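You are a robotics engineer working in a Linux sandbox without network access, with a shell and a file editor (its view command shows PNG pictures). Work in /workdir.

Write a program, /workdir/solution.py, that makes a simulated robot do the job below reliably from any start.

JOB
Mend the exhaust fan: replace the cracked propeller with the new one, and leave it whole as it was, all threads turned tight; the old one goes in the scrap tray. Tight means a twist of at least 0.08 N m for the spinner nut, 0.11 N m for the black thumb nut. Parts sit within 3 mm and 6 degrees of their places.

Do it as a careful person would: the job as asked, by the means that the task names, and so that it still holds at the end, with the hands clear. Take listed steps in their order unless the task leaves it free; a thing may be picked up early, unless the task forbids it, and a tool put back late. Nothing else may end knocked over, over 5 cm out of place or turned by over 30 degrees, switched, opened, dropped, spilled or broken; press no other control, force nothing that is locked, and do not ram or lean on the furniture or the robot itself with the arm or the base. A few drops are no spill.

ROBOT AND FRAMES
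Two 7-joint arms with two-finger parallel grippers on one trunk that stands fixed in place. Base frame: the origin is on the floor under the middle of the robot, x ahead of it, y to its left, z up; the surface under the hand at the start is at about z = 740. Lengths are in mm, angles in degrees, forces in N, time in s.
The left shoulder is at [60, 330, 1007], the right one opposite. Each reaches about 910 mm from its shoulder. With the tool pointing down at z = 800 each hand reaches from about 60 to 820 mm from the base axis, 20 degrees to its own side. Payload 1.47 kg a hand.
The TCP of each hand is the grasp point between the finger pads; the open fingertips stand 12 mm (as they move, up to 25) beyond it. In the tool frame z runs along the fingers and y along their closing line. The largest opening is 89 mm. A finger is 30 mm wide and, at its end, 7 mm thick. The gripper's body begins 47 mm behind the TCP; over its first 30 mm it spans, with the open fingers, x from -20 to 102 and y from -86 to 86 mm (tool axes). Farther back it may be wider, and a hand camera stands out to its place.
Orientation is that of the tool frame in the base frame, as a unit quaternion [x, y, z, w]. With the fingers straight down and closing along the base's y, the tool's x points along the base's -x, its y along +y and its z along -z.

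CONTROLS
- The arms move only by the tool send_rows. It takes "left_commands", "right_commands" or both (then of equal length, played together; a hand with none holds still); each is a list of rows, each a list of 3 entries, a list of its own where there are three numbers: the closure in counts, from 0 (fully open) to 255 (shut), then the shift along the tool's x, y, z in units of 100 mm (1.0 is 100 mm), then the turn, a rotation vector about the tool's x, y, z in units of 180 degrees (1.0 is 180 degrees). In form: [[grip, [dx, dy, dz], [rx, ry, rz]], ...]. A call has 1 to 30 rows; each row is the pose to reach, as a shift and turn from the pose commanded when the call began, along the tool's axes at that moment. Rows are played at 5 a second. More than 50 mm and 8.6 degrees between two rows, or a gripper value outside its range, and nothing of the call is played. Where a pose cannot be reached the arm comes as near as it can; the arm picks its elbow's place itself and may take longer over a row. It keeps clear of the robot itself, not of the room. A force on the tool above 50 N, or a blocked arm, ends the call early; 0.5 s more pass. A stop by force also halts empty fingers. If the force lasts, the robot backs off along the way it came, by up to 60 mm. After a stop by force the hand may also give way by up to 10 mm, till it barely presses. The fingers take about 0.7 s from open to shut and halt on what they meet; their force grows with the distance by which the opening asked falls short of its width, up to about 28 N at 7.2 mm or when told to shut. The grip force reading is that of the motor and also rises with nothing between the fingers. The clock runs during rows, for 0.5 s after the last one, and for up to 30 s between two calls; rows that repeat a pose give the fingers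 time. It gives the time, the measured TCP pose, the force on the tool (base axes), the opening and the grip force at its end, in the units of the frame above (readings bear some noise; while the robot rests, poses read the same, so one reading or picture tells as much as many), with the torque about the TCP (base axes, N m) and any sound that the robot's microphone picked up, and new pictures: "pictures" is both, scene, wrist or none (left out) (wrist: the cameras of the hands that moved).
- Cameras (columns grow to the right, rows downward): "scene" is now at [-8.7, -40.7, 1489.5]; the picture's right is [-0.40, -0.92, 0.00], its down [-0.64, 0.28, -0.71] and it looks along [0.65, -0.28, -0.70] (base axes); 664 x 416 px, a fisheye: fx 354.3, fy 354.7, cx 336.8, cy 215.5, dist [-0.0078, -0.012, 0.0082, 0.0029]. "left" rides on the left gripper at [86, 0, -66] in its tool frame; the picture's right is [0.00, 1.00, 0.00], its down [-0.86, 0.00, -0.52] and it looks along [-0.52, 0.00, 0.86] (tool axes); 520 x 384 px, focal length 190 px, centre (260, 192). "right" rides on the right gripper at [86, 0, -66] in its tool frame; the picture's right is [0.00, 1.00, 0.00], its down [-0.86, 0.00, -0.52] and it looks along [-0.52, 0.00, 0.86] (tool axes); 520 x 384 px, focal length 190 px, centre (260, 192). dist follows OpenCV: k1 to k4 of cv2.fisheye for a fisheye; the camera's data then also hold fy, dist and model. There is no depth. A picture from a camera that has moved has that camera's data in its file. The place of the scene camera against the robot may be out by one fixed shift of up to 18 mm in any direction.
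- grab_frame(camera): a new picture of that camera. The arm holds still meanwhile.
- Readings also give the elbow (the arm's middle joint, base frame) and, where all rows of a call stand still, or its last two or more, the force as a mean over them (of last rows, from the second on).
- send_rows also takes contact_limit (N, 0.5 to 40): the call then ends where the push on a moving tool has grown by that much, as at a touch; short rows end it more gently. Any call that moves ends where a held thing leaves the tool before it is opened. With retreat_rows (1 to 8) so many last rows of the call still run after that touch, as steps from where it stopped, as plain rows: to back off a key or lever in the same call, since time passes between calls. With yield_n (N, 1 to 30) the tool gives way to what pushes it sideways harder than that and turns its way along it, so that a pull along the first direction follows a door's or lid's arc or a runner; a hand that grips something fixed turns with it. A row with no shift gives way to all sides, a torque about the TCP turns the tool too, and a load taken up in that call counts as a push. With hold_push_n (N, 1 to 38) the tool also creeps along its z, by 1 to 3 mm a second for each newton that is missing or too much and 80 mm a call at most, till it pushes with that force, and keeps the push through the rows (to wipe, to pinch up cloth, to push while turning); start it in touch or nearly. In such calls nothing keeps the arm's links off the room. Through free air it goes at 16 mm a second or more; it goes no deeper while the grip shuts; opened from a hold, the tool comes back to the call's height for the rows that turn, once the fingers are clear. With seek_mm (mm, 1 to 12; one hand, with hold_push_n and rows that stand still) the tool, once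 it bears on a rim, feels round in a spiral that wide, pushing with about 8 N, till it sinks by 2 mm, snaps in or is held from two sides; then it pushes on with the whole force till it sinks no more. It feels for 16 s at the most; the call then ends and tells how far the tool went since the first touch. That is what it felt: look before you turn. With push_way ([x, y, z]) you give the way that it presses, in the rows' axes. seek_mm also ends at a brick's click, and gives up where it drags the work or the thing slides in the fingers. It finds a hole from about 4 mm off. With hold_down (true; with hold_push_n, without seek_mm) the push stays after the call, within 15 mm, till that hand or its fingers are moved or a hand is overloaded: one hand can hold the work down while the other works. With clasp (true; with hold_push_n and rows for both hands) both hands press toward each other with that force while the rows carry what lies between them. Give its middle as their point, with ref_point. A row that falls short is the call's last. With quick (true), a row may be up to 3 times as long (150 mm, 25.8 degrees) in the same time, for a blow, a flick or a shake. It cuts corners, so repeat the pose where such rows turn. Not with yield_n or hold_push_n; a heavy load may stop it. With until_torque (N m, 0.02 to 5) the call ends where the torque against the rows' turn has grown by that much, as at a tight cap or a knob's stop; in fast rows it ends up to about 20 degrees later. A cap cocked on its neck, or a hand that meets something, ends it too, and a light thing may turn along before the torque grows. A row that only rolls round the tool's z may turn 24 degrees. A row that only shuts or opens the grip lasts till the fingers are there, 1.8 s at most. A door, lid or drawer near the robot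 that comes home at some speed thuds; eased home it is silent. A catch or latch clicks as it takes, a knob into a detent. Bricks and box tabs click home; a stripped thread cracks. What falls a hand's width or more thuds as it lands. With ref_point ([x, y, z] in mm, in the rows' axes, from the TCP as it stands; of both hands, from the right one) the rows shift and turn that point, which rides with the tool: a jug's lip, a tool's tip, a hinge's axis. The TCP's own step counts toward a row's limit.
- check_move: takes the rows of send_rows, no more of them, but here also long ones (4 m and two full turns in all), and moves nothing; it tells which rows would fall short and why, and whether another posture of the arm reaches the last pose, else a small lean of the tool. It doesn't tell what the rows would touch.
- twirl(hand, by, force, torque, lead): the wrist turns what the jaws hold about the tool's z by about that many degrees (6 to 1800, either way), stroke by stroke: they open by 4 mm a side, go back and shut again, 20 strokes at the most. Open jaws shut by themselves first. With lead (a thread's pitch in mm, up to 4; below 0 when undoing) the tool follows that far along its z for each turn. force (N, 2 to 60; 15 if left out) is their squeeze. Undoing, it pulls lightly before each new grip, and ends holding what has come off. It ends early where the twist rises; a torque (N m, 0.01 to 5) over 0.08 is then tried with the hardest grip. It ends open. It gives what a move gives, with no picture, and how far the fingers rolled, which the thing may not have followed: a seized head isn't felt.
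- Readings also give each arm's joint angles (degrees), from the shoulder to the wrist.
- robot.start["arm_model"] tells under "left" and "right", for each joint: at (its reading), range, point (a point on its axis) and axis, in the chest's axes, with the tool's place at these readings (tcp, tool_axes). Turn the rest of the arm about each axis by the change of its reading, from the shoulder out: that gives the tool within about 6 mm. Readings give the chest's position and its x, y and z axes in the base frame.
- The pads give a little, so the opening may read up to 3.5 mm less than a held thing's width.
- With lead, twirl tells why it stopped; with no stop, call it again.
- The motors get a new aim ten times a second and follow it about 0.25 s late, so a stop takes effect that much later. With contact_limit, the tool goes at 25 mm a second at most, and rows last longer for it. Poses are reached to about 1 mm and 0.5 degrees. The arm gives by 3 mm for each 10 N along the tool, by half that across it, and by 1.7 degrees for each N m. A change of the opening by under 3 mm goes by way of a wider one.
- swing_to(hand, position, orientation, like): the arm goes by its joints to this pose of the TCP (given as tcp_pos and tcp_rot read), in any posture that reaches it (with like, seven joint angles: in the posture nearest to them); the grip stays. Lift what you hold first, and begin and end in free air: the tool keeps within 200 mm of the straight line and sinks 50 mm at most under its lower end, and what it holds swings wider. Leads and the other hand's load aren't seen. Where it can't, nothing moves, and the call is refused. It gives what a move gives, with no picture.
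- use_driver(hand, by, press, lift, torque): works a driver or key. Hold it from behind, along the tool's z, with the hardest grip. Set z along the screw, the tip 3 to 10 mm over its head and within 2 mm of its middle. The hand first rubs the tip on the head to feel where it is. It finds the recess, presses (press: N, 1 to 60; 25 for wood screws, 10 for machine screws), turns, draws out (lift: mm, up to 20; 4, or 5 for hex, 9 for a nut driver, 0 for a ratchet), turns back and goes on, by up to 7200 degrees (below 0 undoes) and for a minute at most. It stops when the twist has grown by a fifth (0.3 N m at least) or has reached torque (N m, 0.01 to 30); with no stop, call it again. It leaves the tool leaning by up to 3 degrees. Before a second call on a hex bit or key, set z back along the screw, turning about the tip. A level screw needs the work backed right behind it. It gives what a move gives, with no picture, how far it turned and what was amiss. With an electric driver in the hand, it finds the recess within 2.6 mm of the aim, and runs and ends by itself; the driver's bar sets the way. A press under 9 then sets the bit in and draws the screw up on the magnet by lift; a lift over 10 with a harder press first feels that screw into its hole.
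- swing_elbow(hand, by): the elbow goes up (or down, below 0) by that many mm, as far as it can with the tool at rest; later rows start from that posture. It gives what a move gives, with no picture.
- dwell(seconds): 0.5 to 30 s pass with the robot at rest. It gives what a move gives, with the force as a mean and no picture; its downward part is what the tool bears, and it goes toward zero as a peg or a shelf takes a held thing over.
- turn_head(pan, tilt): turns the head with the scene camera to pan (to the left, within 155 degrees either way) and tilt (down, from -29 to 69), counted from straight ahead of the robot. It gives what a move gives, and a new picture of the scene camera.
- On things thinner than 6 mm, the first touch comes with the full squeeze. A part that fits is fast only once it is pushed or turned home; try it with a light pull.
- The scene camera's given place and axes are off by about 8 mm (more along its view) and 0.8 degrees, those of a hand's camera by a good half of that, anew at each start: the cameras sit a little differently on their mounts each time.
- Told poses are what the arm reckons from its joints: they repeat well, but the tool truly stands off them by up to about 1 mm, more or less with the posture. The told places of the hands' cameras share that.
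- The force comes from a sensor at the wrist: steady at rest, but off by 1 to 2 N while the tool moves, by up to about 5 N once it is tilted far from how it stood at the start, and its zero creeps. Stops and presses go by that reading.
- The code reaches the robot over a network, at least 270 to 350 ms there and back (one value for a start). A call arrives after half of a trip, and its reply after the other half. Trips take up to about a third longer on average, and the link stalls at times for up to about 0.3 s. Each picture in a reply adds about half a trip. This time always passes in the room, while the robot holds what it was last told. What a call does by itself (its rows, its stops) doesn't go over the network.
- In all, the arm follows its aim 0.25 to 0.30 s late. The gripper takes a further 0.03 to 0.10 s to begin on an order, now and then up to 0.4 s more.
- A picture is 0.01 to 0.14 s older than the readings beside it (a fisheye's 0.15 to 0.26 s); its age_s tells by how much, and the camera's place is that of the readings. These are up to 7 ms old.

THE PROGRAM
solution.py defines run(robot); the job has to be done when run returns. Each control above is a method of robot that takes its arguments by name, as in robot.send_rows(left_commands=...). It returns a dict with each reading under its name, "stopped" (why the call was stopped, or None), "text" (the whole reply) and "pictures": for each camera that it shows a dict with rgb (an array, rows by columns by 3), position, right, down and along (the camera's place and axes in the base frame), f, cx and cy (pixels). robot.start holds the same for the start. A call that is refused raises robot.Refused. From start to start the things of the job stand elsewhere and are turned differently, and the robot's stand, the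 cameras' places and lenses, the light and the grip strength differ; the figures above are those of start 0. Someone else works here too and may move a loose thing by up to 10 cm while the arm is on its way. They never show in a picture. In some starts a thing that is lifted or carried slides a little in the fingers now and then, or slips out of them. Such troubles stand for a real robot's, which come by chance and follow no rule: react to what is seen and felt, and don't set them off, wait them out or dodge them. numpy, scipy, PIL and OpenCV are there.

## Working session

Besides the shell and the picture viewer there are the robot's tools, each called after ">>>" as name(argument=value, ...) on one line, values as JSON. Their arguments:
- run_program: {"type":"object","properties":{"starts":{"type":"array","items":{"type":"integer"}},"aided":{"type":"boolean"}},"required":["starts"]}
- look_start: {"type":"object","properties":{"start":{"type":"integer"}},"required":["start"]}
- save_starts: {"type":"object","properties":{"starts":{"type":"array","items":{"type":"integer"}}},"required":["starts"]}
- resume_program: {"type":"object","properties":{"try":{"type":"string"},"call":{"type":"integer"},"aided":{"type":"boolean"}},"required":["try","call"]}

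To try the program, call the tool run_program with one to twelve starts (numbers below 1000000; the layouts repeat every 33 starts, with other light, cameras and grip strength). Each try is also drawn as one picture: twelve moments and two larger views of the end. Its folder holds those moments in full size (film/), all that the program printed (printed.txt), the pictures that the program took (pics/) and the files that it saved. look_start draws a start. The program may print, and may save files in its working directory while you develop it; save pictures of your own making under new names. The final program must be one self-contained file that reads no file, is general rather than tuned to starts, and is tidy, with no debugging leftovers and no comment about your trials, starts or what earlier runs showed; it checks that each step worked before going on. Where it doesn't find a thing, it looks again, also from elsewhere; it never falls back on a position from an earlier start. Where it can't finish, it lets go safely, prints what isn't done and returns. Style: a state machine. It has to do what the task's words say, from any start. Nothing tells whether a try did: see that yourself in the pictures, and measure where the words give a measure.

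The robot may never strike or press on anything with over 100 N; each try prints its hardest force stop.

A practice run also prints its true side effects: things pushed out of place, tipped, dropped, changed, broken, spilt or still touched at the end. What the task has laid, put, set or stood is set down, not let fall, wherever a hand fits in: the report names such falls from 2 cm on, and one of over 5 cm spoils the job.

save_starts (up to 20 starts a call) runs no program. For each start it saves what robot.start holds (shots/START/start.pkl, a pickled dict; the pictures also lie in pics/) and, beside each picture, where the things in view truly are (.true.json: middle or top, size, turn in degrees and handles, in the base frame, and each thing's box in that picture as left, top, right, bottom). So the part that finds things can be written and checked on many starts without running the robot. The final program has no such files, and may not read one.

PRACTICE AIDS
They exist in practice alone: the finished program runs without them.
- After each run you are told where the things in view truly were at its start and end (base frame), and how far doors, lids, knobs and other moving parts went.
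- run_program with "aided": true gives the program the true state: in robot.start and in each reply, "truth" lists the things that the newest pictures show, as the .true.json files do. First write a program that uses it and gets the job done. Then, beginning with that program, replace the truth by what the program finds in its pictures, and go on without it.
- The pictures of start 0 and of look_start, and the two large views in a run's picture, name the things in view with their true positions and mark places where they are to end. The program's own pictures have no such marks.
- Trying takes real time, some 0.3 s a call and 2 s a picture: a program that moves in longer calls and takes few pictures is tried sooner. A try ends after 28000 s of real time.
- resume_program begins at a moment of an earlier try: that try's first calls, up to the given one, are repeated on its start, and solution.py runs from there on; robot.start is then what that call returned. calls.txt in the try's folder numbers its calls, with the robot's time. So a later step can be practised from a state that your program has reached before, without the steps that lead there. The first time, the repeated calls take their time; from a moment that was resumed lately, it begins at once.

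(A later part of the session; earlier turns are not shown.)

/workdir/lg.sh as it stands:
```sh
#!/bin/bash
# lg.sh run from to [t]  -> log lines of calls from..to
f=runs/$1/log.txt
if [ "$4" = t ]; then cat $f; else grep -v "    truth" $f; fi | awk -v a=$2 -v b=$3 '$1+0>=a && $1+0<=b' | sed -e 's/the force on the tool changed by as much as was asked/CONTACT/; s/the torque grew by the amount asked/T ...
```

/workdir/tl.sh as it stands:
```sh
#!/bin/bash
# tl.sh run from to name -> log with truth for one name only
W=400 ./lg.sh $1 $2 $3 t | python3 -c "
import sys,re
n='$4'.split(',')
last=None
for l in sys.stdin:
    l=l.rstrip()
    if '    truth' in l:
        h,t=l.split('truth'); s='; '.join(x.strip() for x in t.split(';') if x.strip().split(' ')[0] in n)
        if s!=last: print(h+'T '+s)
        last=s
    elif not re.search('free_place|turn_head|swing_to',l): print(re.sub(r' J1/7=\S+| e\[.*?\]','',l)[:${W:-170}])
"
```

>>> run_program(starts=[1,2,6,7,9,12,18,20,10,13,16,19], aided=true)

```text
start 1: the program ran to its end; ended at 594 s after 189 calls; force stops 0; side effects: none; picture: runs/021_start1/film.png
truly, at the start (base frame, mm): new propeller middle [427.0, -68.0, 753.0], turned -156.0 degrees; small wire guard middle [650.0, 90.0, 817.0], turned -90.0 degrees; spinner nut middle [650.0, 90.0, 801.0], turned -90.0 degrees; black thumb nut middle [564.0, 176.0, 810.0], turned -90.0 degrees; black thumb nut middle [736.0, 4.0, 810.0], turned -90.0 degrees; cracked propeller middle [650.0, 90.0, 780.0], turned -90.0 degrees; scrap top [757.0, -139.0, 744.0], turned -89.0 degrees; exhaust fan middle [650.0, 90.0, 776.0], turned -90.0 degrees; scrap tray middle [757.0, -139.0, 752.0], turned -89.0 degrees
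truly, at the end (base frame, mm): new propeller middle [427.0, -68.0, 753.0], turned -156.0 degrees; small wire guard middle [375.0, 199.0, 755.0], turned -88.0 degrees; spinner nut middle [424.0, 409.0, 748.0], turned 46.0 degrees; black thumb nut middle [285.0, 15.0, 746.0], turned -26.0 degrees; black thumb nut middle [285.0, -166.0, 746.0], turned 176.0 degrees; cracked propeller middle [676.0, 64.0, 797.0], turned -113.0 degrees; scrap top [757.0, -139.0, 744.0], turned -89.0 degrees; red cross screwdriver middle [500.0, -534.0, 811.0], turned -90.0 degrees; tool block middle [500.0, -535.0, 763.0], turned -90.0 degrees; pinion spindle middle [500.0, -630.0, 779.0], turned -90.0 degrees; worm gear middle [590.0, -590.0, 745.0], turned -92.0 degrees; parts block middle [500.0, -665.0, 750.0], turned -90.0 degrees; large spur gear middle [500.0, -690.0, 774.0], turned -90.0 degrees; yellow t-shirt middle [736.0, 500.0, 742.0], its own corners (two of the hem, then the upper outer ends) [[493.0, 650.0, 742.0], [517.0, 318.0, 742.0], [868.0, 257.0, 743.0], [833.0, 760.0, 743.0]], the middle of its top edge [939.0, 515.0, 742.0], 100% lying open
Setback, trying to lift the guard off: the guard has left the fingers
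Setback, trying to put the cracked propeller in the scrap tray: the cracked propeller has left the fingers
Setback, trying to put things in order after a setback: no hand gets at the cracked propeller
Setback, trying to put things in order after a setback: no hand gets at the cracked propeller
Setback, trying to put things in order after a setback: no hand gets at the cracked propeller
Setback, trying to put things in order after a setback: no hand gets at the cracked propeller
Setback, trying to put things in order after a setback: no hand gets at the cracked propeller
Setback, trying to put things in order after a setback: no hand gets at the cracked propeller
Setback, trying to put things in order after a setback: no hand gets at the cracked propeller
Setback, trying to put things in order after a setback: no hand gets at the cracked propeller
Setback, trying to put things in order after a setback: no hand gets at the cracked propeller
Setback, trying to put things in order after a setback: no hand gets at the cracked propeller
Not done: put the cracked propeller in the scrap tray; fit the new propeller; tighten the spinner nut; put the guard back; tighten the thumb nuts; check the mended fan
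calls 189 clock 594.2

start 2: the program ran to its end; ended at 1272 s after 404 calls; force stops 0; side effects: none; picture: runs/021_start2/film.png
truly, at the start (base frame, mm): new propeller middle [433.0, -251.0, 753.0], turned -135.0 degrees; small wire guard middle [600.0, 40.0, 817.0], turned -90.0 degrees; spinner nut middle [600.0, 40.0, 801.0], turned -90.0 degrees; black thumb nut middle [514.0, 126.0, 810.0], turned -90.0 degrees; black thumb nut middle [686.0, -46.0, 810.0], turned -90.0 degrees; cracked propeller middle [600.0, 40.0, 780.0], turned -90.0 degrees; scrap top [674.0, -192.0, 744.0], turned 84.0 degrees; exhaust fan middle [600.0, 40.0, 776.0], turned -90.0 degrees; scrap tray middle [674.0, -192.0, 752.0], turned 84.0 degrees; red cross screwdriver middle [450.0, -584.0, 811.0], turned -90.0 degrees
truly, at the end (base frame, mm): new propeller middle [599.0, 42.0, 780.0], turned -89.0 degrees; small wire guard middle [600.0, 42.0, 817.0], turned -90.0 degrees; black thumb nut middle [513.0, 128.0, 810.0], turned 102.0 degrees; black thumb nut middle [686.0, -43.0, 810.0], turned -140.0 degrees; cracked propeller middle [674.0, -191.0, 757.0], turned -113.0 degrees; scrap top [674.0, -192.0, 744.0], turned 84.0 degrees; red cross screwdriver middle [450.0, -584.0, 811.0], turned -90.0 degrees; tool block middle [450.0, -585.0, 763.0], turned -90.0 degrees; pinion spindle middle [450.0, -680.0, 779.0], turned -90.0 degrees; worm gear middle [540.0, -640.0, 745.0], turned -92.0 degrees; yellow t-shirt middle [686.0, 451.0, 742.0], its own corners (two of the hem, then the upper outer ends) [[443.0, 601.0, 742.0], [467.0, 268.0, 742.0], [818.0, 207.0, 743.0], [783.0, 711.0, 743.0]], the middle of its top edge [888.0, 465.0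, 742.0], 100% lying open; parts block middle [450.0, -715.0, 750.0], turned -90.0 degrees; large spur gear middle [450.0, -740.0, 774.0], turned -90.0 degrees; worm shaft middle [640.0, -640.0, 759.0], turned -90.0 degrees; shaft rest middle [640.0, -640.0, 750.0], turned -90.0 degrees; scrap tray middle [674.0, -192.0, 752.0], turned 84.0 degrees
Setback, trying to undo the thumb nuts: the thumb nut has left the fingers
Setback, trying to lift the guard off: the guard has left the fingers
Setback, trying to put the cracked propeller in the scrap tray: the cracked propeller has left the fingers
Setback, trying to tighten the spinner nut: the spinner nut has left the fingers
Setback, trying to tighten the thumb nuts: the thumb nut has left the fingers
Setback, trying to tighten the thumb nuts: the thumb nut has left the fingers
The fan is mended.
calls 404 clock 1272.1

start 6: the program ran to its end; ended at 1245 s after 418 calls; force stops 0; side effects: none; picture: runs/021_start6/film.png
truly, at the start (base frame, mm): new propeller middle [362.0, -107.0, 753.0], turned -76.0 degrees; small wire guard middle [600.0, 140.0, 817.0], turned -90.0 degrees; spinner nut middle [600.0, 140.0, 801.0], turned -90.0 degrees; black thumb nut middle [514.0, 226.0, 810.0], turned -90.0 degrees; black thumb nut middle [686.0, 54.0, 810.0], turned -90.0 degrees; cracked propeller middle [600.0, 140.0, 780.0], turned -90.0 degrees; scrap top [730.0, -131.0, 744.0], turned -90.0 degrees; exhaust fan middle [600.0, 140.0, 776.0], turned -90.0 degrees
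truly, at the end (base frame, mm): new propeller middle [595.0, 141.0, 780.0], turned -90.0 degrees; small wire guard middle [596.0, 141.0, 817.0], turned -89.0 degrees; black thumb nut middle [508.0, 225.0, 810.0], turned -179.0 degrees; black thumb nut middle [683.0, 56.0, 810.0], turned -135.0 degrees; cracked propeller middle [732.0, -130.0, 757.0], turned 158.0 degrees; scrap top [730.0, -131.0, 744.0], turned -90.0 degrees; red cross screwdriver middle [450.0, -484.0, 811.0], turned -90.0 degrees; tool block middle [450.0, -485.0, 763.0], turned -90.0 degrees; pinion spindle middle [450.0, -580.0, 779.0], turned -90.0 degrees; worm gear middle [540.0, -540.0, 745.0], turned -92.0 degrees; parts block middle [450.0, -615.0, 750.0], turned -90.0 degrees; large spur gear middle [450.0, -640.0, 774.0], turned -90.0 degrees; worm shaft middle [640.0, -540.0, 759.0], turned -90.0 degrees; shaft rest middle [640.0, -540.0, 750.0], turned -90.0 degrees; exhaust fan middle [595.0, 141.0, 776.0], turned -89.0 degrees; yellow t-shirt middle [686.0, 551.0, 742.0], its own corners (two of the hem, then the upper outer ends) [[443.0, 701.0, 742.0], [467.0, 368.0, 742.0], [818.0, 307.0, 743.0], [783.0, 811.0, 743.0]], the middle of its top edge [888.0, 565.0, 742.0], 100% lying open
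Setback, trying to undo the thumb nuts: the thumb nut has left the fingers
Setback, trying to put things in order after a setback: the thumb nut could not be lifted
Setback, trying to put things in order after a setback: the thumb nut could not be lifted
Setback, trying to lift the guard off: the guard has left the fingers
Setback, trying to undo the spinner nut: the spinner nut has left the fingers
Setback, trying to put the cracked propeller in the scrap tray: the cracked propeller has left the fingers
Setback, trying to fit the new propeller: the new propeller has left the fingers
Setback, trying to tighten the spinner nut: the spinner nut has left the fingers
The fan is mended.
calls 418 clock 1245.2

start 7: the program ran to its end; ended at 1431 s after 479 calls; force stops 0; side effects: none; picture: runs/021_start7/film.png
truly, at the start (base frame, mm): new propeller middle [426.0, -34.0, 753.0], turned -83.0 degrees; small wire guard middle [650.0, 90.0, 817.0], turned -90.0 degrees; spinner nut middle [650.0, 90.0, 801.0], turned -90.0 degrees; black thumb nut middle [564.0, 176.0, 810.0], turned -90.0 degrees; cracked propeller middle [650.0, 90.0, 780.0], turned -90.0 degrees; scrap top [728.0, -170.0, 744.0], turned -77.0 degrees; exhaust fan middle [650.0, 90.0, 776.0], turned -90.0 degrees; red cross screwdriver middle [500.0, -533.0, 811.0], turned -90.0 degrees; scrap tray middle [728.0, -170.0, 752.0], turned -77.0 degrees
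truly, at the end (base frame, mm): new propeller middle [647.0, 91.0, 780.0], turned -90.0 degrees; small wire guard middle [647.0, 90.0, 817.0], turned -90.0 degrees; black thumb nut middle [562.0, 177.0, 810.0], turned 83.0 degrees; black thumb nut middle [732.0, 3.0, 810.0], turned -111.0 degrees; cracked propeller middle [729.0, -170.0, 757.0], turned -112.0 degrees; scrap top [728.0, -170.0, 744.0], turned -77.0 degrees; red cross screwdriver middle [500.0, -533.0, 811.0], turned -90.0 degrees; tool block middle [500.0, -535.0, 763.0], turned -90.0 degrees; pinion spindle middle [500.0, -630.0, 779.0], turned -90.0 degrees; worm gear middle [590.0, -590.0, 745.0], turned -92.0 degrees; parts block middle [500.0, -665.0, 750.0], turned -90.0 degrees; large spur gear middle [500.0, -690.0, 774.0], turned -90.0 degrees; worm shaft middle [690.0, -590.0, 759.0], turned -90.0 degrees; shaft rest middle [690.0, -590.0, 750.0], turned -90.0 degrees; yellow t-shirt middle [736.0, 501.0, 742.0], its own corners (two of the hem, then the upper outer ends) [[493.0, 651.0, 742.0], [517.0, 318.0, 742.0], [868.0, 257.0, 743.0], [833.0, 761.0, 743.0]], the middle of its top edge [938.0, 515.0, 742.0], 100% lying open
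Setback, trying to lift the guard off: the guard has left the fingers
Setback, trying to fit the new propeller: the new propeller has left the fingers
Setback, trying to tighten the spinner nut: the spinner nut has left the fingers
Setback, trying to put the guard back: the guard has left the fingers
Setback, trying to tighten the thumb nuts: the thumb nut has left the fingers
Setback, trying to tighten the thumb nuts: the thumb nut has left the fingers
The fan is mended.
calls 479 clock 1431.2

start 9: the program ran to its end; ended at 5147 s after 1223 calls; force stops 0; side effects: none; picture: runs/021_start9/film.png
truly, at the start (base frame, mm): new propeller middle [526.0, -297.0, 753.0], turned 174.0 degrees; small wire guard middle [650.0, -10.0, 817.0], turned -90.0 degrees; black thumb nut middle [564.0, 76.0, 810.0], turned -90.0 degrees; black thumb nut middle [736.0, -96.0, 810.0], turned -90.0 degrees; cracked propeller middle [650.0, -10.0, 780.0], turned -90.0 degrees; scrap top [772.0, -250.0, 744.0], turned -90.0 degrees; exhaust fan middle [650.0, -10.0, 776.0], turned -90.0 degrees
truly, at the end (base frame, mm): new propeller middle [650.0, -11.0, 780.0], turned -179.0 degrees; small wire guard middle [650.0, -10.0, 817.0], turned -91.0 degrees; black thumb nut middle [565.0, 76.0, 810.0], turned 96.0 degrees; black thumb nut middle [623.0, -45.0, 826.0], turned -24.0 degrees; cracked propeller middle [772.0, -249.0, 757.0], turned -112.0 degrees; scrap top [772.0, -250.0, 744.0], turned -90.0 degrees; red cross screwdriver middle [500.0, -633.0, 811.0], turned -90.0 degrees; tool block middle [500.0, -635.0, 763.0], turned -90.0 degrees; pinion spindle middle [500.0, -730.0, 779.0], turned -90.0 degrees; yellow t-shirt middle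 [736.0, 401.0, 742.0], its own corners (two of the hem, then the upper outer ends) [[493.0, 551.0, 742.0], [517.0, 218.0, 742.0], [868.0, 157.0, 743.0], [833.0, 661.0, 743.0]], the middle of its top edge [938.0, 415.0, 742.0], 100% lying open
Setback, trying to lift the guard off: the guard has left the fingers
Setback, trying to put the cracked propeller in the scrap tray: the cracked propeller has left the fingers
Setback, trying to fit the new propeller: the new propeller has left the fingers
Setback, trying to put the guard back: the guard has left the fingers
Setback, trying to tighten the thumb nuts: the thumb nut has left the fingers
Setback, trying to tighten the thumb nuts: the thumb nut has left the fingers
Setback, trying to put things in order after a setback: the thumb nut is nowhere to be seen
Setback, trying to put things in order after a setback: the thumb nut is nowhere to be seen
Setback, trying to put things in order after a setback: the thumb nut is nowhere to be seen
Setback, trying to put things in order after a setback: the thumb nut is nowhere to be seen
Setback, trying to put things in order after a setback: the thumb nut is nowhere to be seen
Setback, trying to put things in order after a setback: the thumb nut is nowhere to be seen
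Setback, trying to put things in order after a setback: the thumb nut is nowhere to be seen
Setback, trying to put things in order after a setback: the thumb nut is nowhere to be seen
Setback, trying to put things in order after a setback: the thumb nut is nowhere to be seen
Not done: tighten the thumb nuts; check the mended fan
calls 1223 clock 5147.0

start 12: the program ran to its end; ended at 1442 s after 476 calls; force stops 0; side effects: none; picture: runs/021_start12/film.png
truly, at the start (base frame, mm): new propeller middle [511.0, -315.0, 753.0], turned 64.0 degrees; small wire guard middle [650.0, -10.0, 817.0], turned -90.0 degrees; spinner nut middle [650.0, -10.0, 801.0], turned -90.0 degrees; black thumb nut middle [564.0, 76.0, 810.0], turned -90.0 degrees; cracked propeller middle [650.0, -10.0, 780.0], turned -90.0 degrees; scrap top [752.0, -259.0, 744.0], turned -86.0 degrees; exhaust fan middle [650.0, -10.0, 776.0], turned -90.0 degrees; scrap tray middle [752.0, -259.0, 752.0], turned -86.0 degrees; red cross screwdriver middle [500.0, -633.0, 811.0], turned -90.0 degrees; tool block middle [500.0, -635.0, 763.0], turned -90.0 degrees
truly, at the end (base frame, mm): new propeller middle [648.0, -13.0, 780.0], turned 92.0 degrees; small wire guard middle [648.0, -12.0, 817.0], turned -90.0 degrees; black thumb nut middle [562.0, 74.0, 810.0], turned 92.0 degrees; black thumb nut middle [734.0, -99.0, 810.0], turned -34.0 degrees; cracked propeller middle [751.0, -258.0, 757.0], turned 155.0 degrees; scrap top [752.0, -259.0, 744.0], turned -86.0 degrees; red cross screwdriver middle [500.0, -633.0, 811.0], turned -90.0 degrees; tool block middle [500.0, -635.0, 763.0], turned -90.0 degrees; yellow t-shirt middle [736.0, 401.0, 742.0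], its own corners (two of the hem, then the upper outer ends) [[493.0, 551.0, 742.0], [517.0, 218.0, 742.0], [868.0, 157.0, 743.0], [833.0, 661.0, 743.0]], the middle of its top edge [938.0, 415.0, 742.0], 100% lying open
Setback, trying to undo the thumb nuts: the thumb nut has left the fingers
Setback, trying to lift the guard off: the guard has left the fingers
Setback, trying to put the cracked propeller in the scrap tray: the cracked propeller has left the fingers
Setback, trying to tighten the spinner nut: the spinner nut has left the fingers
Setback, trying to put the guard back: the guard has left the fingers
Setback, trying to tighten the thumb nuts: the thumb nut has left the fingers
The fan is mended.
calls 476 clock 1441.8

start 18: the program ran to its end; ended at 1164 s after 370 calls; force stops 0; side effects: none; picture: runs/021_start18/film.png
truly, at the start (base frame, mm): new propeller middle [448.0, -258.0, 753.0], turned -82.0 degrees; small wire guard middle [600.0, -10.0, 817.0], turned -90.0 degrees; spinner nut middle [600.0, -10.0, 801.0], turned -90.0 degrees; black thumb nut middle [514.0, 76.0, 810.0], turned -90.0 degrees; black thumb nut middle [686.0, -96.0, 810.0], turned -90.0 degrees; cracked propeller middle [600.0, -10.0, 780.0], turned -90.0 degrees; scrap top [713.0, -300.0, 744.0], turned -93.0 degrees; exhaust fan middle [600.0, -10.0, 776.0], turned -90.0 degrees
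truly, at the end (base frame, mm): new propeller middle [598.0, -10.0, 780.0], turned -90.0 degrees; small wire guard middle [598.0, -10.0, 817.0], turned -91.0 degrees; black thumb nut middle [513.0, 77.0, 810.0], turned 120.0 degrees; black thumb nut middle [683.0, -97.0, 810.0], turned -119.0 degrees; cracked propeller middle [712.0, -299.0, 757.0], turned 38.0 degrees; scrap top [713.0, -300.0, 744.0], turned -93.0 degrees; red cross screwdriver middle [450.0, -634.0, 811.0], turned -90.0 degrees; tool block middle [450.0, -635.0, 763.0], turned -90.0 degrees; yellow t-shirt middle [686.0, 401.0, 742.0], its own corners (two of the hem, then the upper outer ends) [[443.0, 551.0, 742.0], [467.0, 218.0, 742.0], [818.0, 157.0, 743.0], [783.0, 661.0, 743.0]], the middle of its top edge [888.0, 415.0, 742.0], 100% lying open; worm gear middle [540.0, -690.0, 745.0], turned -92.0 degrees; scrap tray middle [713.0, -300.0, 752.0], turned -93.0 degrees; parts block middle [450.0, -765.0, 750.0], turned -90.0 degrees
Setback, trying to undo the thumb nuts: the thumb nut has left the fingers
Setback, trying to put things in order after a setback: the thumb nut could not be lifted
Setback, trying to lift the guard off: the guard has left the fingers
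Setback, trying to put the cracked propeller in the scrap tray: the cracked propeller has left the fingers
Setback, trying to put the guard back: the guard has left the fingers
Setback, trying to tighten the thumb nuts: the thumb nut has left the fingers
The fan is mended.
calls 370 clock 1163.9

start 20: the program ran to its end; ended at 732 s after 223 calls; force stops 0; side effects: none; picture: runs/021_start20/film.png
truly, at the start (base frame, mm): new propeller middle [459.0, -123.0, 753.0], turned -14.0 degrees; small wire guard middle [600.0, 140.0, 817.0], turned -90.0 degrees; spinner nut middle [600.0, 140.0, 801.0], turned -90.0 degrees; black thumb nut middle [514.0, 226.0, 810.0], turned -90.0 degrees; black thumb nut middle [686.0, 54.0, 810.0], turned -90.0 degrees; cracked propeller middle [600.0, 140.0, 780.0], turned -90.0 degrees; scrap top [722.0, -100.0, 744.0], turned -90.0 degrees; exhaust fan middle [600.0, 140.0, 776.0], turned -90.0 degrees; scrap tray middle [722.0, -100.0, 752.0], turned -90.0 degrees; yellow t-shirt middle [686.0, 551.0, 742.0], its own corners (two of the hem, then the upper outer ends) [[443.0, 701.0, 742.0], [467.0, 368.0, 742.0], [818.0, 307.0, 743.0], [783.0, 811.0, 743.0]], the middle of its top edge [888.0, 565.0, 742.0], 100% lying open; red cross screwdriver middle [450.0, -484.0, 811.0], turned -90.0 degrees
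truly, at the end (base frame, mm): new propeller middle [459.0, -123.0, 753.0], turned -14.0 degrees; small wire guard middle [348.0, 167.0, 755.0], turned -95.0 degrees; black thumb nut middle [390.0, 385.0, 746.0], turned 35.0 degrees; black thumb nut middle [264.0, -33.0, 746.0], turned -25.0 degrees; cracked propeller middle [614.0, 123.0, 791.0], turned -112.0 degrees; scrap top [722.0, -100.0, 744.0], turned -90.0 degrees; red cross screwdriver middle [450.0, -484.0, 811.0], turned -90.0 degrees; tool block middle [450.0, -485.0, 763.0], turned -90.0 degrees; pinion spindle middle [450.0, -580.0, 779.0], turned -90.0 degrees; worm gear middle [540.0, -540.0, 745.0], turned -92.0 degrees; parts block middle [450.0, -615.0, 750.0], turned -90.0 degrees; large spur gear middle [450.0, -640.0, 774.0], turned -90.0 degrees; worm shaft middle [640.0, -540.0, 759.0], turned -90.0 degrees; shaft rest middle [640.0, -540.0, 750.0], turned -90.0 degrees; exhaust fan middle [599.0, 142.0, 776.0], turned -90.0 degrees; lid screw middle [450.0, -730.0, 761.0], turned -90.0 degrees
Setback, trying to lift the guard off: the guard has left the fingers
Setback, trying to undo the spinner nut: the spinner nut has left the fingers
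Setback, trying to put things in order after a setback: the cracked propeller has left the fingers
Setback, trying to put things in order after a setback: no hand gets at the cracked propeller
Setback, trying to put things in order after a setback: no hand gets at the cracked propeller
Setback, trying to put things in order after a setback: no hand gets at the cracked propeller
Setback, trying to put things in order after a setback: no hand gets at the cracked propeller
Setback, trying to put things in order after a setback: no hand gets at the cracked propeller
Setback, trying to put things in order after a setback: no hand gets at the cracked propeller
Setback, trying to put things in order after a setback: no hand gets at the cracked propeller
Setback, trying to put things in order after a setback: no hand gets at the cracked propeller
Setback, trying to put things in order after a setback: no hand gets at the cracked propeller
Not done: undo the spinner nut; put the cracked propeller in the scrap tray; fit the new propeller; tighten the spinner nut; put the guard back; tighten the thumb nuts; check the mended fan
calls 223 clock 731.7

start 10: the program ran to its end; ended at 664 s after 211 calls; force stops 0; side effects: none; picture: runs/021_start10/film.png
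truly, at the start (base frame, mm): new propeller middle [459.0, -182.0, 753.0], turned -96.0 degrees; small wire guard middle [650.0, 90.0, 817.0], turned -90.0 degrees; spinner nut middle [650.0, 90.0, 801.0], turned -90.0 degrees; black thumb nut middle [564.0, 176.0, 810.0], turned -90.0 degrees; black thumb nut middle [736.0, 4.0, 810.0], turned -90.0 degrees; cracked propeller middle [650.0, 90.0, 780.0], turned -90.0 degrees; scrap top [735.0, -191.0, 744.0], turned -85.0 degrees; exhaust fan middle [650.0, 90.0, 776.0], turned -90.0 degrees
truly, at the end (base frame, mm): new propeller middle [459.0, -182.0, 753.0], turned -96.0 degrees; small wire guard middle [384.0, 160.0, 755.0], turned -89.0 degrees; spinner nut middle [449.0, 32.0, 748.0], turned 46.0 degrees; black thumb nut middle [355.0, -50.0, 746.0], turned -6.0 degrees; black thumb nut middle [438.0, 360.0, 746.0], turned -124.0 degrees; cracked propeller middle [665.0, 65.0, 797.0], turned -107.0 degrees; scrap top [735.0, -191.0, 744.0], turned -85.0 degrees; red cross screwdriver middle [500.0, -534.0, 811.0], turned -90.0 degrees; tool block middle [500.0, -535.0, 763.0], turned -90.0 degrees; worm gear middle [590.0, -590.0, 745.0], turned -92.0 degrees; parts block middle [500.0, -665.0, 750.0], turned -90.0 degrees; large spur gear middle [500.0, -690.0, 774.0], turned -90.0 degrees; yellow t-shirt middle [736.0, 500.0, 742.0], its own corners (two of the hem, then the upper outer ends) [[493.0, 650.0, 742.0], [517.0, 318.0, 742.0], [868.0, 257.0, 743.0], [833.0, 760.0, 743.0]], the middle of its top edge [939.0, 515.0, 742.0], 100% lying open
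Setback, trying to undo the thumb nuts: the thumb nut has left the fingers
Setback, trying to lift the guard off: the guard has left the fingers
Setback, trying to undo the spinner nut: the spinner nut has left the fingers
Setback, trying to put the cracked propeller in the scrap tray: the cracked propeller has left the fingers
Setback, trying to put things in order after a setback: no hand gets at the cracked propeller
Setback, trying to put things in order after a setback: no hand gets at the cracked propeller
Setback, trying to put things in order after a setback: no hand gets at the cracked propeller
Setback, trying to put things in order after a setback: no hand gets at the cracked propeller
Setback, trying to put things in order after a setback: no hand gets at the cracked propeller
Setback, trying to put things in order after a setback: no hand gets at the cracked propeller
Setback, trying to put things in order after a setback: no hand gets at the cracked propeller
Setback, trying to put things in order after a setback: no hand gets at the cracked propeller
Setback, trying to put things in order after a setback: no hand gets at the cracked propeller
Setback, trying to put things in order after a setback: no hand gets at the cracked propeller
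Not done: put the cracked propeller in the scrap tray; fit the new propeller; tighten the spinner nut; put the guard back; tighten the thumb nuts; check the mended fan
calls 211 clock 664.2

start 13: the program ran to its end; ended at 1228 s after 402 calls; force stops 0; side effects: vf spinner is still touched; picture: runs/021_start13/film.png
truly, at the start (base frame, mm): new propeller middle [516.0, -165.0, 753.0], turned -93.0 degrees; small wire guard middle [600.0, 90.0, 817.0], turned -90.0 degrees; spinner nut middle [600.0, 90.0, 801.0], turned -90.0 degrees; black thumb nut middle [514.0, 176.0, 810.0], turned -90.0 degrees; black thumb nut middle [686.0, 4.0, 810.0], turned -90.0 degrees; cracked propeller middle [600.0, 90.0, 780.0], turned -90.0 degrees; scrap top [722.0, -150.0, 744.0], turned -90.0 degrees; exhaust fan middle [600.0, 90.0, 776.0], turned -90.0 degrees; red cross screwdriver middle [450.0, -534.0, 811.0], turned -90.0 degrees; scrap tray middle [722.0, -150.0, 752.0], turned -90.0 degrees
truly, at the end (base frame, mm): new propeller middle [413.0, -140.0, 753.0], turned -117.0 degrees; small wire guard middle [338.0, 145.0, 755.0], turned -90.0 degrees; spinner nut middle [384.0, -400.0, 978.0], turned 121.0 degrees; black thumb nut middle [391.0, 361.0, 746.0], turned 38.0 degrees; black thumb nut middle [283.0, -60.0, 746.0], turned -74.0 degrees; cracked propeller middle [722.0, -149.0, 757.0], turned -23.0 degrees; scrap top [722.0, -150.0, 744.0], turned -90.0 degrees; red cross screwdriver middle [450.0, -534.0, 811.0], turned -90.0 degrees; tool block middle [450.0, -535.0, 763.0], turned -90.0 degrees; pinion spindle middle [450.0, -630.0, 779.0], turned -90.0 degrees; worm gear middle [540.0, -590.0, 745.0], turned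 -92.0 degrees; parts block middle [450.0, -665.0, 750.0], turned -90.0 degrees; large spur gear middle [450.0, -690.0, 774.0], turned -90.0 degrees; yellow t-shirt middle [686.0, 501.0, 742.0], its own corners (two of the hem, then the upper outer ends) [[443.0, 651.0, 742.0], [467.0, 318.0, 742.0], [818.0, 257.0, 743.0], [783.0, 761.0, 743.0]], the middle of its top edge [888.0, 515.0, 742.0], 100% lying open; shaft rest middle [640.0, -590.0, 750.0], turned -90.0 degrees; exhaust fan middle [598.0, 91.0, 776.0], turned -90.0 degrees
Setback, trying to lift the guard off: the guard has left the fingers
Setback, trying to undo the spinner nut: the spinner nut has left the fingers
Setback, trying to put the cracked propeller in the scrap tray: the cracked propeller has left the fingers
Setback, trying to fit the new propeller: the new propeller has left the fingers
Setback, trying to tighten the spinner nut: the spinner nut has left the fingers
Setback, trying to put things in order after a setback: the new propeller has left the fingers
Setback, trying to put things in order after a setback: the right hand did not get there: out of reach
Setback, trying to put things in order after a setback: the right hand did not get there: out of reach
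Setback, trying to put things in order after a setback: the right hand did not get there: out of reach
Setback, trying to put things in order after a setback: the right hand did not get there: out of reach
Setback, trying to put things in order after a setback: the right hand did not get there: out of reach
Setback, trying to put things in order after a setback: the right hand did not get there: out of reach
Setback, trying to put things in order after a setback: the right hand did not get there: out of reach
Setback, trying to put things in order after a setback: the right hand did not get there: out of reach
Setback, trying to put things in order after a setback: the right hand did not get there: out of reach
Not done: tighten the spinner nut; put the guard back; tighten the thumb nuts; check the mended fan
calls 402 clock 1227.9

start 16: the program ran to its end; ended at 1414 s after 457 calls; force stops 0; side effects: none; picture: runs/021_start16/film.png
truly, at the start (base frame, mm): new propeller middle [514.0, -165.0, 753.0], turned 92.0 degrees; small wire guard middle [650.0, 90.0, 817.0], turned -90.0 degrees; spinner nut middle [650.0, 90.0, 801.0], turned -90.0 degrees; black thumb nut middle [564.0, 176.0, 810.0], turned -90.0 degrees; black thumb nut middle [736.0, 4.0, 810.0], turned -90.0 degrees; cracked propeller middle [650.0, 90.0, 780.0], turned -90.0 degrees; scrap top [718.0, -168.0, 744.0], turned -94.0 degrees; exhaust fan middle [650.0, 90.0, 776.0], turned -90.0 degrees
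truly, at the end (base frame, mm): new propeller middle [643.0, 91.0, 780.0], turned 91.0 degrees; small wire guard middle [643.0, 91.0, 817.0], turned -90.0 degrees; black thumb nut middle [556.0, 177.0, 810.0], turned -117.0 degrees; black thumb nut middle [729.0, 5.0, 810.0], turned -21.0 degrees; cracked propeller middle [717.0, -167.0, 757.0], turned -111.0 degrees; scrap top [718.0, -168.0, 744.0], turned -94.0 degrees; red cross screwdriver middle [500.0, -533.0, 811.0], turned -90.0 degrees; tool block middle [500.0, -535.0, 763.0], turned -90.0 degrees; pinion spindle middle [500.0, -630.0, 779.0], turned -90.0 degrees; worm gear middle [590.0, -590.0, 745.0], turned -92.0 degrees; parts block middle [500.0, -665.0, 750.0], turned -90.0 degrees; large spur gear middle [500.0, -690.0, 774.0], turned -90.0 degrees; worm shaft middle [690.0, -590.0, 759.0], turned -90.0 degrees; shaft rest middle [690.0, -590.0, 750.0], turned -90.0 degrees; yellow t-shirt middle [736.0, 501.0, 742.0], its own corners (two of the hem, then the upper outer ends) [[493.0, 651.0, 742.0], [517.0, 318.0, 742.0], [868.0, 257.0, 743.0], [833.0, 761.0, 743.0]], the middle of its top edge [938.0, 515.0, 742.0], 100% lying open
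Setback, trying to undo the thumb nuts: the thumb nut has left the fingers
Setback, trying to put things in order after a setback: the thumb nut could not be lifted
Setback, trying to lift the guard off: the guard has left the fingers
Setback, trying to undo the spinner nut: the spinner nut has left the fingers
Setback, trying to fit the new propeller: the new propeller has left the fingers
Setback, trying to tighten the spinner nut: the spinner nut has left the fingers
Setback, trying to put the guard back: the guard has left the fingers
The fan is mended.
calls 457 clock 1414.3

start 19: the program ran to its end; ended at 1659 s after 538 calls; force stops 0; side effects: none; picture: runs/021_start19/film.png
truly, at the start (base frame, mm): new propeller middle [552.0, -210.0, 753.0], turned -59.0 degrees; small wire guard middle [650.0, 40.0, 817.0], turned -90.0 degrees; spinner nut middle [650.0, 40.0, 801.0], turned -90.0 degrees; black thumb nut middle [564.0, 126.0, 810.0], turned -90.0 degrees; black thumb nut middle [736.0, -46.0, 810.0], turned -90.0 degrees; cracked propeller middle [650.0, 40.0, 780.0], turned -90.0 degrees; scrap top [775.0, -224.0, 744.0], turned -87.0 degrees; exhaust fan middle [650.0, 40.0, 776.0], turned -90.0 degrees; red cross screwdriver middle [500.0, -583.0, 811.0], turned -90.0 degrees
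truly, at the end (base frame, mm): new propeller middle [648.0, 37.0, 780.0], turned 0.0 degrees; small wire guard middle [649.0, 36.0, 817.0], turned -90.0 degrees; black thumb nut middle [563.0, 123.0, 810.0], turned -14.0 degrees; black thumb nut middle [734.0, -50.0, 810.0], turned -41.0 degrees; cracked propeller middle [777.0, -223.0, 757.0], turned 145.0 degrees; scrap top [775.0, -224.0, 744.0], turned -87.0 degrees; red cross screwdriver middle [500.0, -583.0, 811.0], turned -90.0 degrees; tool block middle [500.0, -585.0, 763.0], turned -90.0 degrees; worm gear middle [590.0, -640.0, 745.0], turned -92.0 degrees; parts block middle [500.0, -715.0, 750.0], turned -90.0 degrees; large spur gear middle [500.0, -740.0, 774.0], turned -90.0 degrees; yellow t-shirt middle [736.0, 451.0, 742.0], its own corners (two of the hem, then the upper outer ends) [[493.0, 601.0, 742.0], [517.0, 268.0, 742.0], [868.0, 207.0, 743.0], [833.0, 711.0, 743.0]], the middle of its top edge [938.0, 465.0, 742.0], 100% lying open
Setback, trying to lift the guard off: the guard has left the fingers
Setback, trying to put the cracked propeller in the scrap tray: the cracked propeller has left the fingers
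Setback, trying to fit the new propeller: the new propeller has left the fingers
Setback, trying to tighten the thumb nuts: the thumb nut has left the fingers
Setback, trying to tighten the thumb nuts: the thumb nut slides over its stud, so it is upside down
Setback, trying to put things in order after a setback: the thumb nut has left the fingers
Setback, trying to tighten the thumb nuts: the thumb nut slides over its stud, so it is upside down
Setback, trying to tighten the thumb nuts: the thumb nut slides over its stud, so it is upside down
Setback, trying to tighten the thumb nuts: the thumb nut has left the fingers
The fan is mended.
calls 538 clock 1659.3
```

```bash
cd /workdir && for s in 1 10 20; do echo "== $s"; n=$(grep -m1 "no hand gets" runs/021_start$s/log.txt | awk '{print $1}'); W=170 ./tl.sh 021_start$s $((n-8)) $n old | grep "T old\|find_part.*-> (\|check_move" | tail -5; done; echo == 13; grep "DROPPED\|TROUBLE\| -> (left\| -> (right\|CLEAR" runs/021_start13/log.txt | tail -22 | head -15 | cut -c1-140; echo == 19;  grep "DROPPED\|TROUBLE\| -> (left\| -> (right\|CLEAR" runs/021_start19/log.txt | tail -18 | cut -c1-140
```

```text
== 1
 151  492.4     T old 649 89 780 y-90.0
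 158  512.7     T old 676 64 797 y-113.0 TILT25
 159  515.5     find_part(cracked propeller, [673.6 38.6 740.0], 40, ()) -> ([676.51 58.03 785.35] -17.59 ax[-0.08 0.40 0.91])
== 10
 173  563.7     T old 649 90 780 y-90.0
 180  583.5     T old 665 65 797 y-107.0 TILT26
 181  586.3     find_part(cracked propeller, [657.8 62.4 740.0], 40, ()) -> ([667.65 58.24 785.34] -12.23 ax[-0.19 0.43 0.88])
== 20
 185  632.2     T old 614 123 791 y-112.0 TILT45
 188  642.4     find_part(cracked propeller, [601.3 136.8 740.0], 40, ()) -> ([608.03 126.77 779.83] -5.25 ax[0.46 -0.41 0.79])
== 13
 237  754.1 TROUBLE discard Trouble('the cracked propeller has left the fingers')
 241  761.7    -> (right,<[694.1 -110.6 771.0] 105.0 -12>,[0.0 0.0 1.0],1.54)
 261  818.8 DROPPED new propeller [68.6 208.4 863.0] 0.0
 262  822.7 TROUBLE offer Trouble('the new propeller has left the fingers')
 287  888.8 DROPPED spinner nut [0.2 25.6 848.0] 0.0
 288  895.2 TROUBLE offer Trouble('the spinner nut has left the fingers')
 318 1015.1 CLEAR_DUCT 
 324 1031.6 DROPPED new propeller [0.0 0.0 863.0] 0.0
 325 1035.1 TROUBLE set_down Trouble('the new propeller has left the fingers')
 329 1042.5    -> (left,<[597.2 90.6 785.0] 156.0 0>,[0.0 0.0 1.0],0.00)
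 350 1104.9    -> (left,<[547.1 70.0 750.6] 197.4 -22>,[0.0 0.0 1.0],158.00)
 365 1158.9    -> (right,<[265.0 -176.3 745.6] 216.9 -22>,[0.0 0.0 1.0],158.00)
 372 1181.7 TROUBLE set_down Trouble('the right hand did not get there: out of reach')
 375 1186.2 TROUBLE set_down Trouble('the right hand did not get there: out of reach')
 378 1190.7 TROUBLE set_down Trouble('the right hand did not get there: out of reach')
== 19
 162  531.7 TROUBLE discard Trouble('the cracked propeller has left the fingers')
 166  539.4    -> (right,<[663.1 19.3 805.3] 300.0 0>,[0.0 0.0 1.0],28.00)
 186  594.2 DROPPED new propeller [82.9 202.4 865.5] 12.0
 187  598.1 TROUBLE offer Trouble('the new propeller has left the fingers')
 264  825.5 TROUBLE offer Trouble('the thumb nut has left the fingers')
 279  867.6 TROUBLE offer Trouble('the thumb nut slides over its stud, so it is upside down')
 281  870.8 DROPPED thumb nut [230.1 44.9 801.5] 0.0
 282  876.8 TROUBLE set_down Trouble('the thumb nut has left the fingers')
 297  919.4 TROUBLE offer Trouble('the thumb nut slides over its stud, so it is upside down')
 306  939.6    -> (left,<[429.8 318.5 745.6] 178.2 -22>,[0.0 0.0 1.0],158.00)
 321  990.0    -> (right,<[299.0 -111.3 745.6] 222.5 -22>,[0.0 0.0 1.0],158.00)
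 336 1038.2    -> (right,<[533.8 -197.7 744.5] 192.0 -12>,[0.0 0.0 1.0],78.00)
 362 1121.3 TROUBLE offer Trouble('the thumb nut slides over its stud, so it is upside down')
 371 1141.8    -> (right,<[324.4 -96.4 745.6] 221.5 -22>,[0.0 0.0 1.0],158.00)
 386 1190.0    -> (right,<[552.1 -187.8 744.5] 192.0 -12>,[0.0 0.0 1.0],78.00)
 450 1385.9 DROPPED thumb nut [105.8 117.4 850.1] 22.0
 451 1390.2 TROUBLE offer Trouble('the thumb nut has left the fingers')
 456 1405.2    -> (right,<[541.7 -86.2 744.5] 236.8 12>,[0.0 0.0 1.0],12.00)
```

```bash
cd /workdir && f() { W=160 ./tl.sh "$@" | grep -v "SEARCH\|BEST\|-> True\|-> None\|MEASURE\|set_grip\|fit_part" | sed 's/ Tz[-0-9.]*//'; }; f 021_start13 365 375 spin; echo; f 021_start19 279 336 nut | grep -v " look \|find_fan\|GRASP\| move "
```

```text
 365 1158.9 check_move every row is in reach
 365 1158.9    -> (right,<[265.0 -176.3 745.6] 216.9 -22>,[0.0 0.0 1.0],158.00)
 366 1162.2   move r n6 <[265.8 -176.4 851.4] 216.9 -22> F[0.4 0.0 0.4] w33.5
 367 1168.7   feel r n28 <[265.2 -176.2 745.7] 216.9 -22> F[0.0 -0.4 0.1] w33.5
 369 1176.3   feel r n25 <[265.0 -176.3 852.4] 216.9 -22> F[0.2 -0.1 0.0] w22.2
 370 1178.7   move r n13 <[265.4 -176.1 853.0] 217.0 19> F[-0.3 -0.4 0.0] w22.2 ['right hand out of reach, approached as far as the arm can: row 7 (row 
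 371 1180.0     T spin 272 -171 858 y165.0 TILT139
 371 1180.0 SET_DOWN right [552.2 -299.4 740.0] Place.LOST
 372 1181.7   move r n17 <[266.8 -176.8 852.8] 217.0 19> F[-0.4 -0.5 -0.3] w22.2 ["right hand out of reach, approached as far as the arm can: row 3 (row
 372 1181.7 TROUBLE set_down Trouble('the right hand did not get there: out of reach')
 372 1181.7 RECOVER
 373 1183.2   move r n3 <[266.7 -176.7 852.6] 216.6 19> F[-0.3 -0.2 0.1] w22.2
 374 1184.5     T spin 273 -172 858 y164.0 TILT139
 374 1184.5 SET_DOWN right [552.2 -299.4 740.0] Place.TABLE
 375 1186.2   move r n16 <[267.6 -176.8 852.5] 216.6 19> F[0.0 -0.5 0.1] w22.2 ["right hand out of reach, approached as far as the arm can: row 3 (row 3
 375 1186.2 TROUBLE set_down Trouble('the right hand did not get there: out of reach')
 375 1186.2 RECOVER

 279  867.6   feel l n12 <[562.4 123.9 806.3] 276.6 0> F[-0.2 -0.3 -0.4] w20.0
 279  867.6 TROUBLE offer Trouble('the thumb nut slides over its stud, so it is upside down')
 279  867.6 RECOVER
 281  870.8     T nut 562 124 852 y-127.0 TILT180; nut 426 -100 746 y-27.0
 281  870.8 SET_DOWN left [324.0 -96.5 740.0] Place.TABLE
 281  870.8 DROPPED thumb nut [230.1 44.9 801.5] 0.0
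 282  876.8 TROUBLE set_down Trouble('the thumb nut has left the fingers')
 282  876.8 RECOVER
 283  878.7 RETRIEVE thumb nut0
 284  881.8     T nut 417 -6 746 y137.0 TILT180; nut 426 -100 746 y-27.0
 285  884.7     find_part(thumb nut, [446.7 16.9 740.0], 40, ([425.4 -100.2 740.0])) -> ([416.81 -6.49 740.00] 0.00)
 287  889.5 NUTS_ON
 287  889.5 PICK left thumb nut0 0.00
 289  896.5     find_part(thumb nut, [416.8 -6.5 740.0], 40, ([425.4 -100.2 740.0])) -> ([416.32 -7.10 740.00] 0.00)
 292  904.5   feel l n12 <[416.0 -6.8 740.8] 136.7 0> F[-0.1 -0.3 -0.1] w30.8
 294  908.0 OFFER left f 119.00
 295  911.5     T nut 562 125 841 y158.0 TILT180; nut 426 -100 746 y-27.0
 297  919.4   feel l n12 <[563.0 123.6 806.6] 276.5 0> F[-0.5 -0.2 -0.3] w20.4
 297  919.4 TROUBLE offer Trouble('the thumb nut slides over its stud, so it is upside down')
 297  919.4 RECOVER
 299  922.7     T nut 563 124 851 y-83.0 TILT180; nut 426 -100 746 y-27.0
 299  922.7 SET_DOWN left [429.5 318.3 740.0] Place.TABLE
 301  930.8   feel l n23 <[429.6 318.4 741.0] 177.9 0> F[-0.1 -0.5 -0.4] w20.4 ["row 14: CONTACT
 303  934.4     T nut 430 319 746 y178.0 TILT180; nut 426 -100 746 y-27.0
 303  934.4 RETRIEVE thumb nut0
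 305  939.6     find_part(thumb nut, [429.5 318.3 739.5], 40, ([425.4 -100.2 740.0])) -> ([429.82 318.52 740.00] 0.00)
 305  939.6 FETCH thumb nut0
 306  939.6 check_move every row is in reach
 306  939.6    -> (left,<[429.8 318.5 745.6] 178.2 -22>,[0.0 0.0 1.0],158.00)
 308  949.1   feel l n28 <[430.1 318.5 745.6] 178.2 -22> F[-0.6 -0.3 -0.4] w31.6
 310  956.8   feel l n25 <[430.2 318.6 852.5] 178.2 -22> F[-0.1 -0.4 -0.6] w20.4
 312  962.9     T nut 440 318 870 y176.0 TILT98; nut 426 -100 746 y-27.0
 312  962.9 SET_DOWN left [304.5 -121.7 740.0] Place.LOST
 314  973.0   feel l n23 <[304.3 -122.1 740.2] 118.4 60> F[-0.4 -0.3 0.4] w20.4 ["row 19: CONTACT
 316  976.6     T nut 299 -111 746 y-67.0; nut 426 -100 746 y-27.0
 320  990.0     find_part(thumb nut, [304.5 -121.7 732.7], 40, ([425.4 -100.2 740.0])) -> ([298.96 -111.27 740.00] 0.00)
 320  990.0 FETCH thumb nut0
 321  990.0 check_move every row is in reach
 321  990.0    -> (right,<[299.0 -111.3 745.6] 222.5 -22>,[0.0 0.0 1.0],158.00)
 323  999.8   feel r n28 <[298.3 -111.5 746.0] 222.5 -22> F[-0.8 -0.9 -0.4] w31.6
 325 1007.6   feel r n25 <[299.0 -111.2 852.3] 222.4 -22> F[-0.8 -1.1 -0.9] w20.0
 327 1013.8     T nut 307 -103 867 y-52.0 TILT74; nut 426 -100 746 y-27.0
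 327 1013.8 SET_DOWN right [524.5 -191.7 740.0] Place.LOST
 329 1022.6   feel r n23 <[525.0 -192.4 740.5] 196.7 60> F[-0.1 -3.3 -1.2] w20.0 ["row 20: CONTACT
 331 1026.2     T nut 534 -198 750 y-79.0 TILT90; nut 426 -100 746 y-27.0
 335 1038.2     find_part(thumb nut, [524.5 -191.7 733.0], 40, ([425.4 -100.2 740.0])) -> ([527.93 -198.99 750.10] 0.00 ax[0.98 0.21 0.00])
 335 1038.2 FETCH thumb nut0
 336 1038.2 check_move every row is in reach
 336 1038.2    -> (right,<[533.8 -197.7 744.5] 192.0 -12>,[0.0 0.0 1.0],78.00)
```

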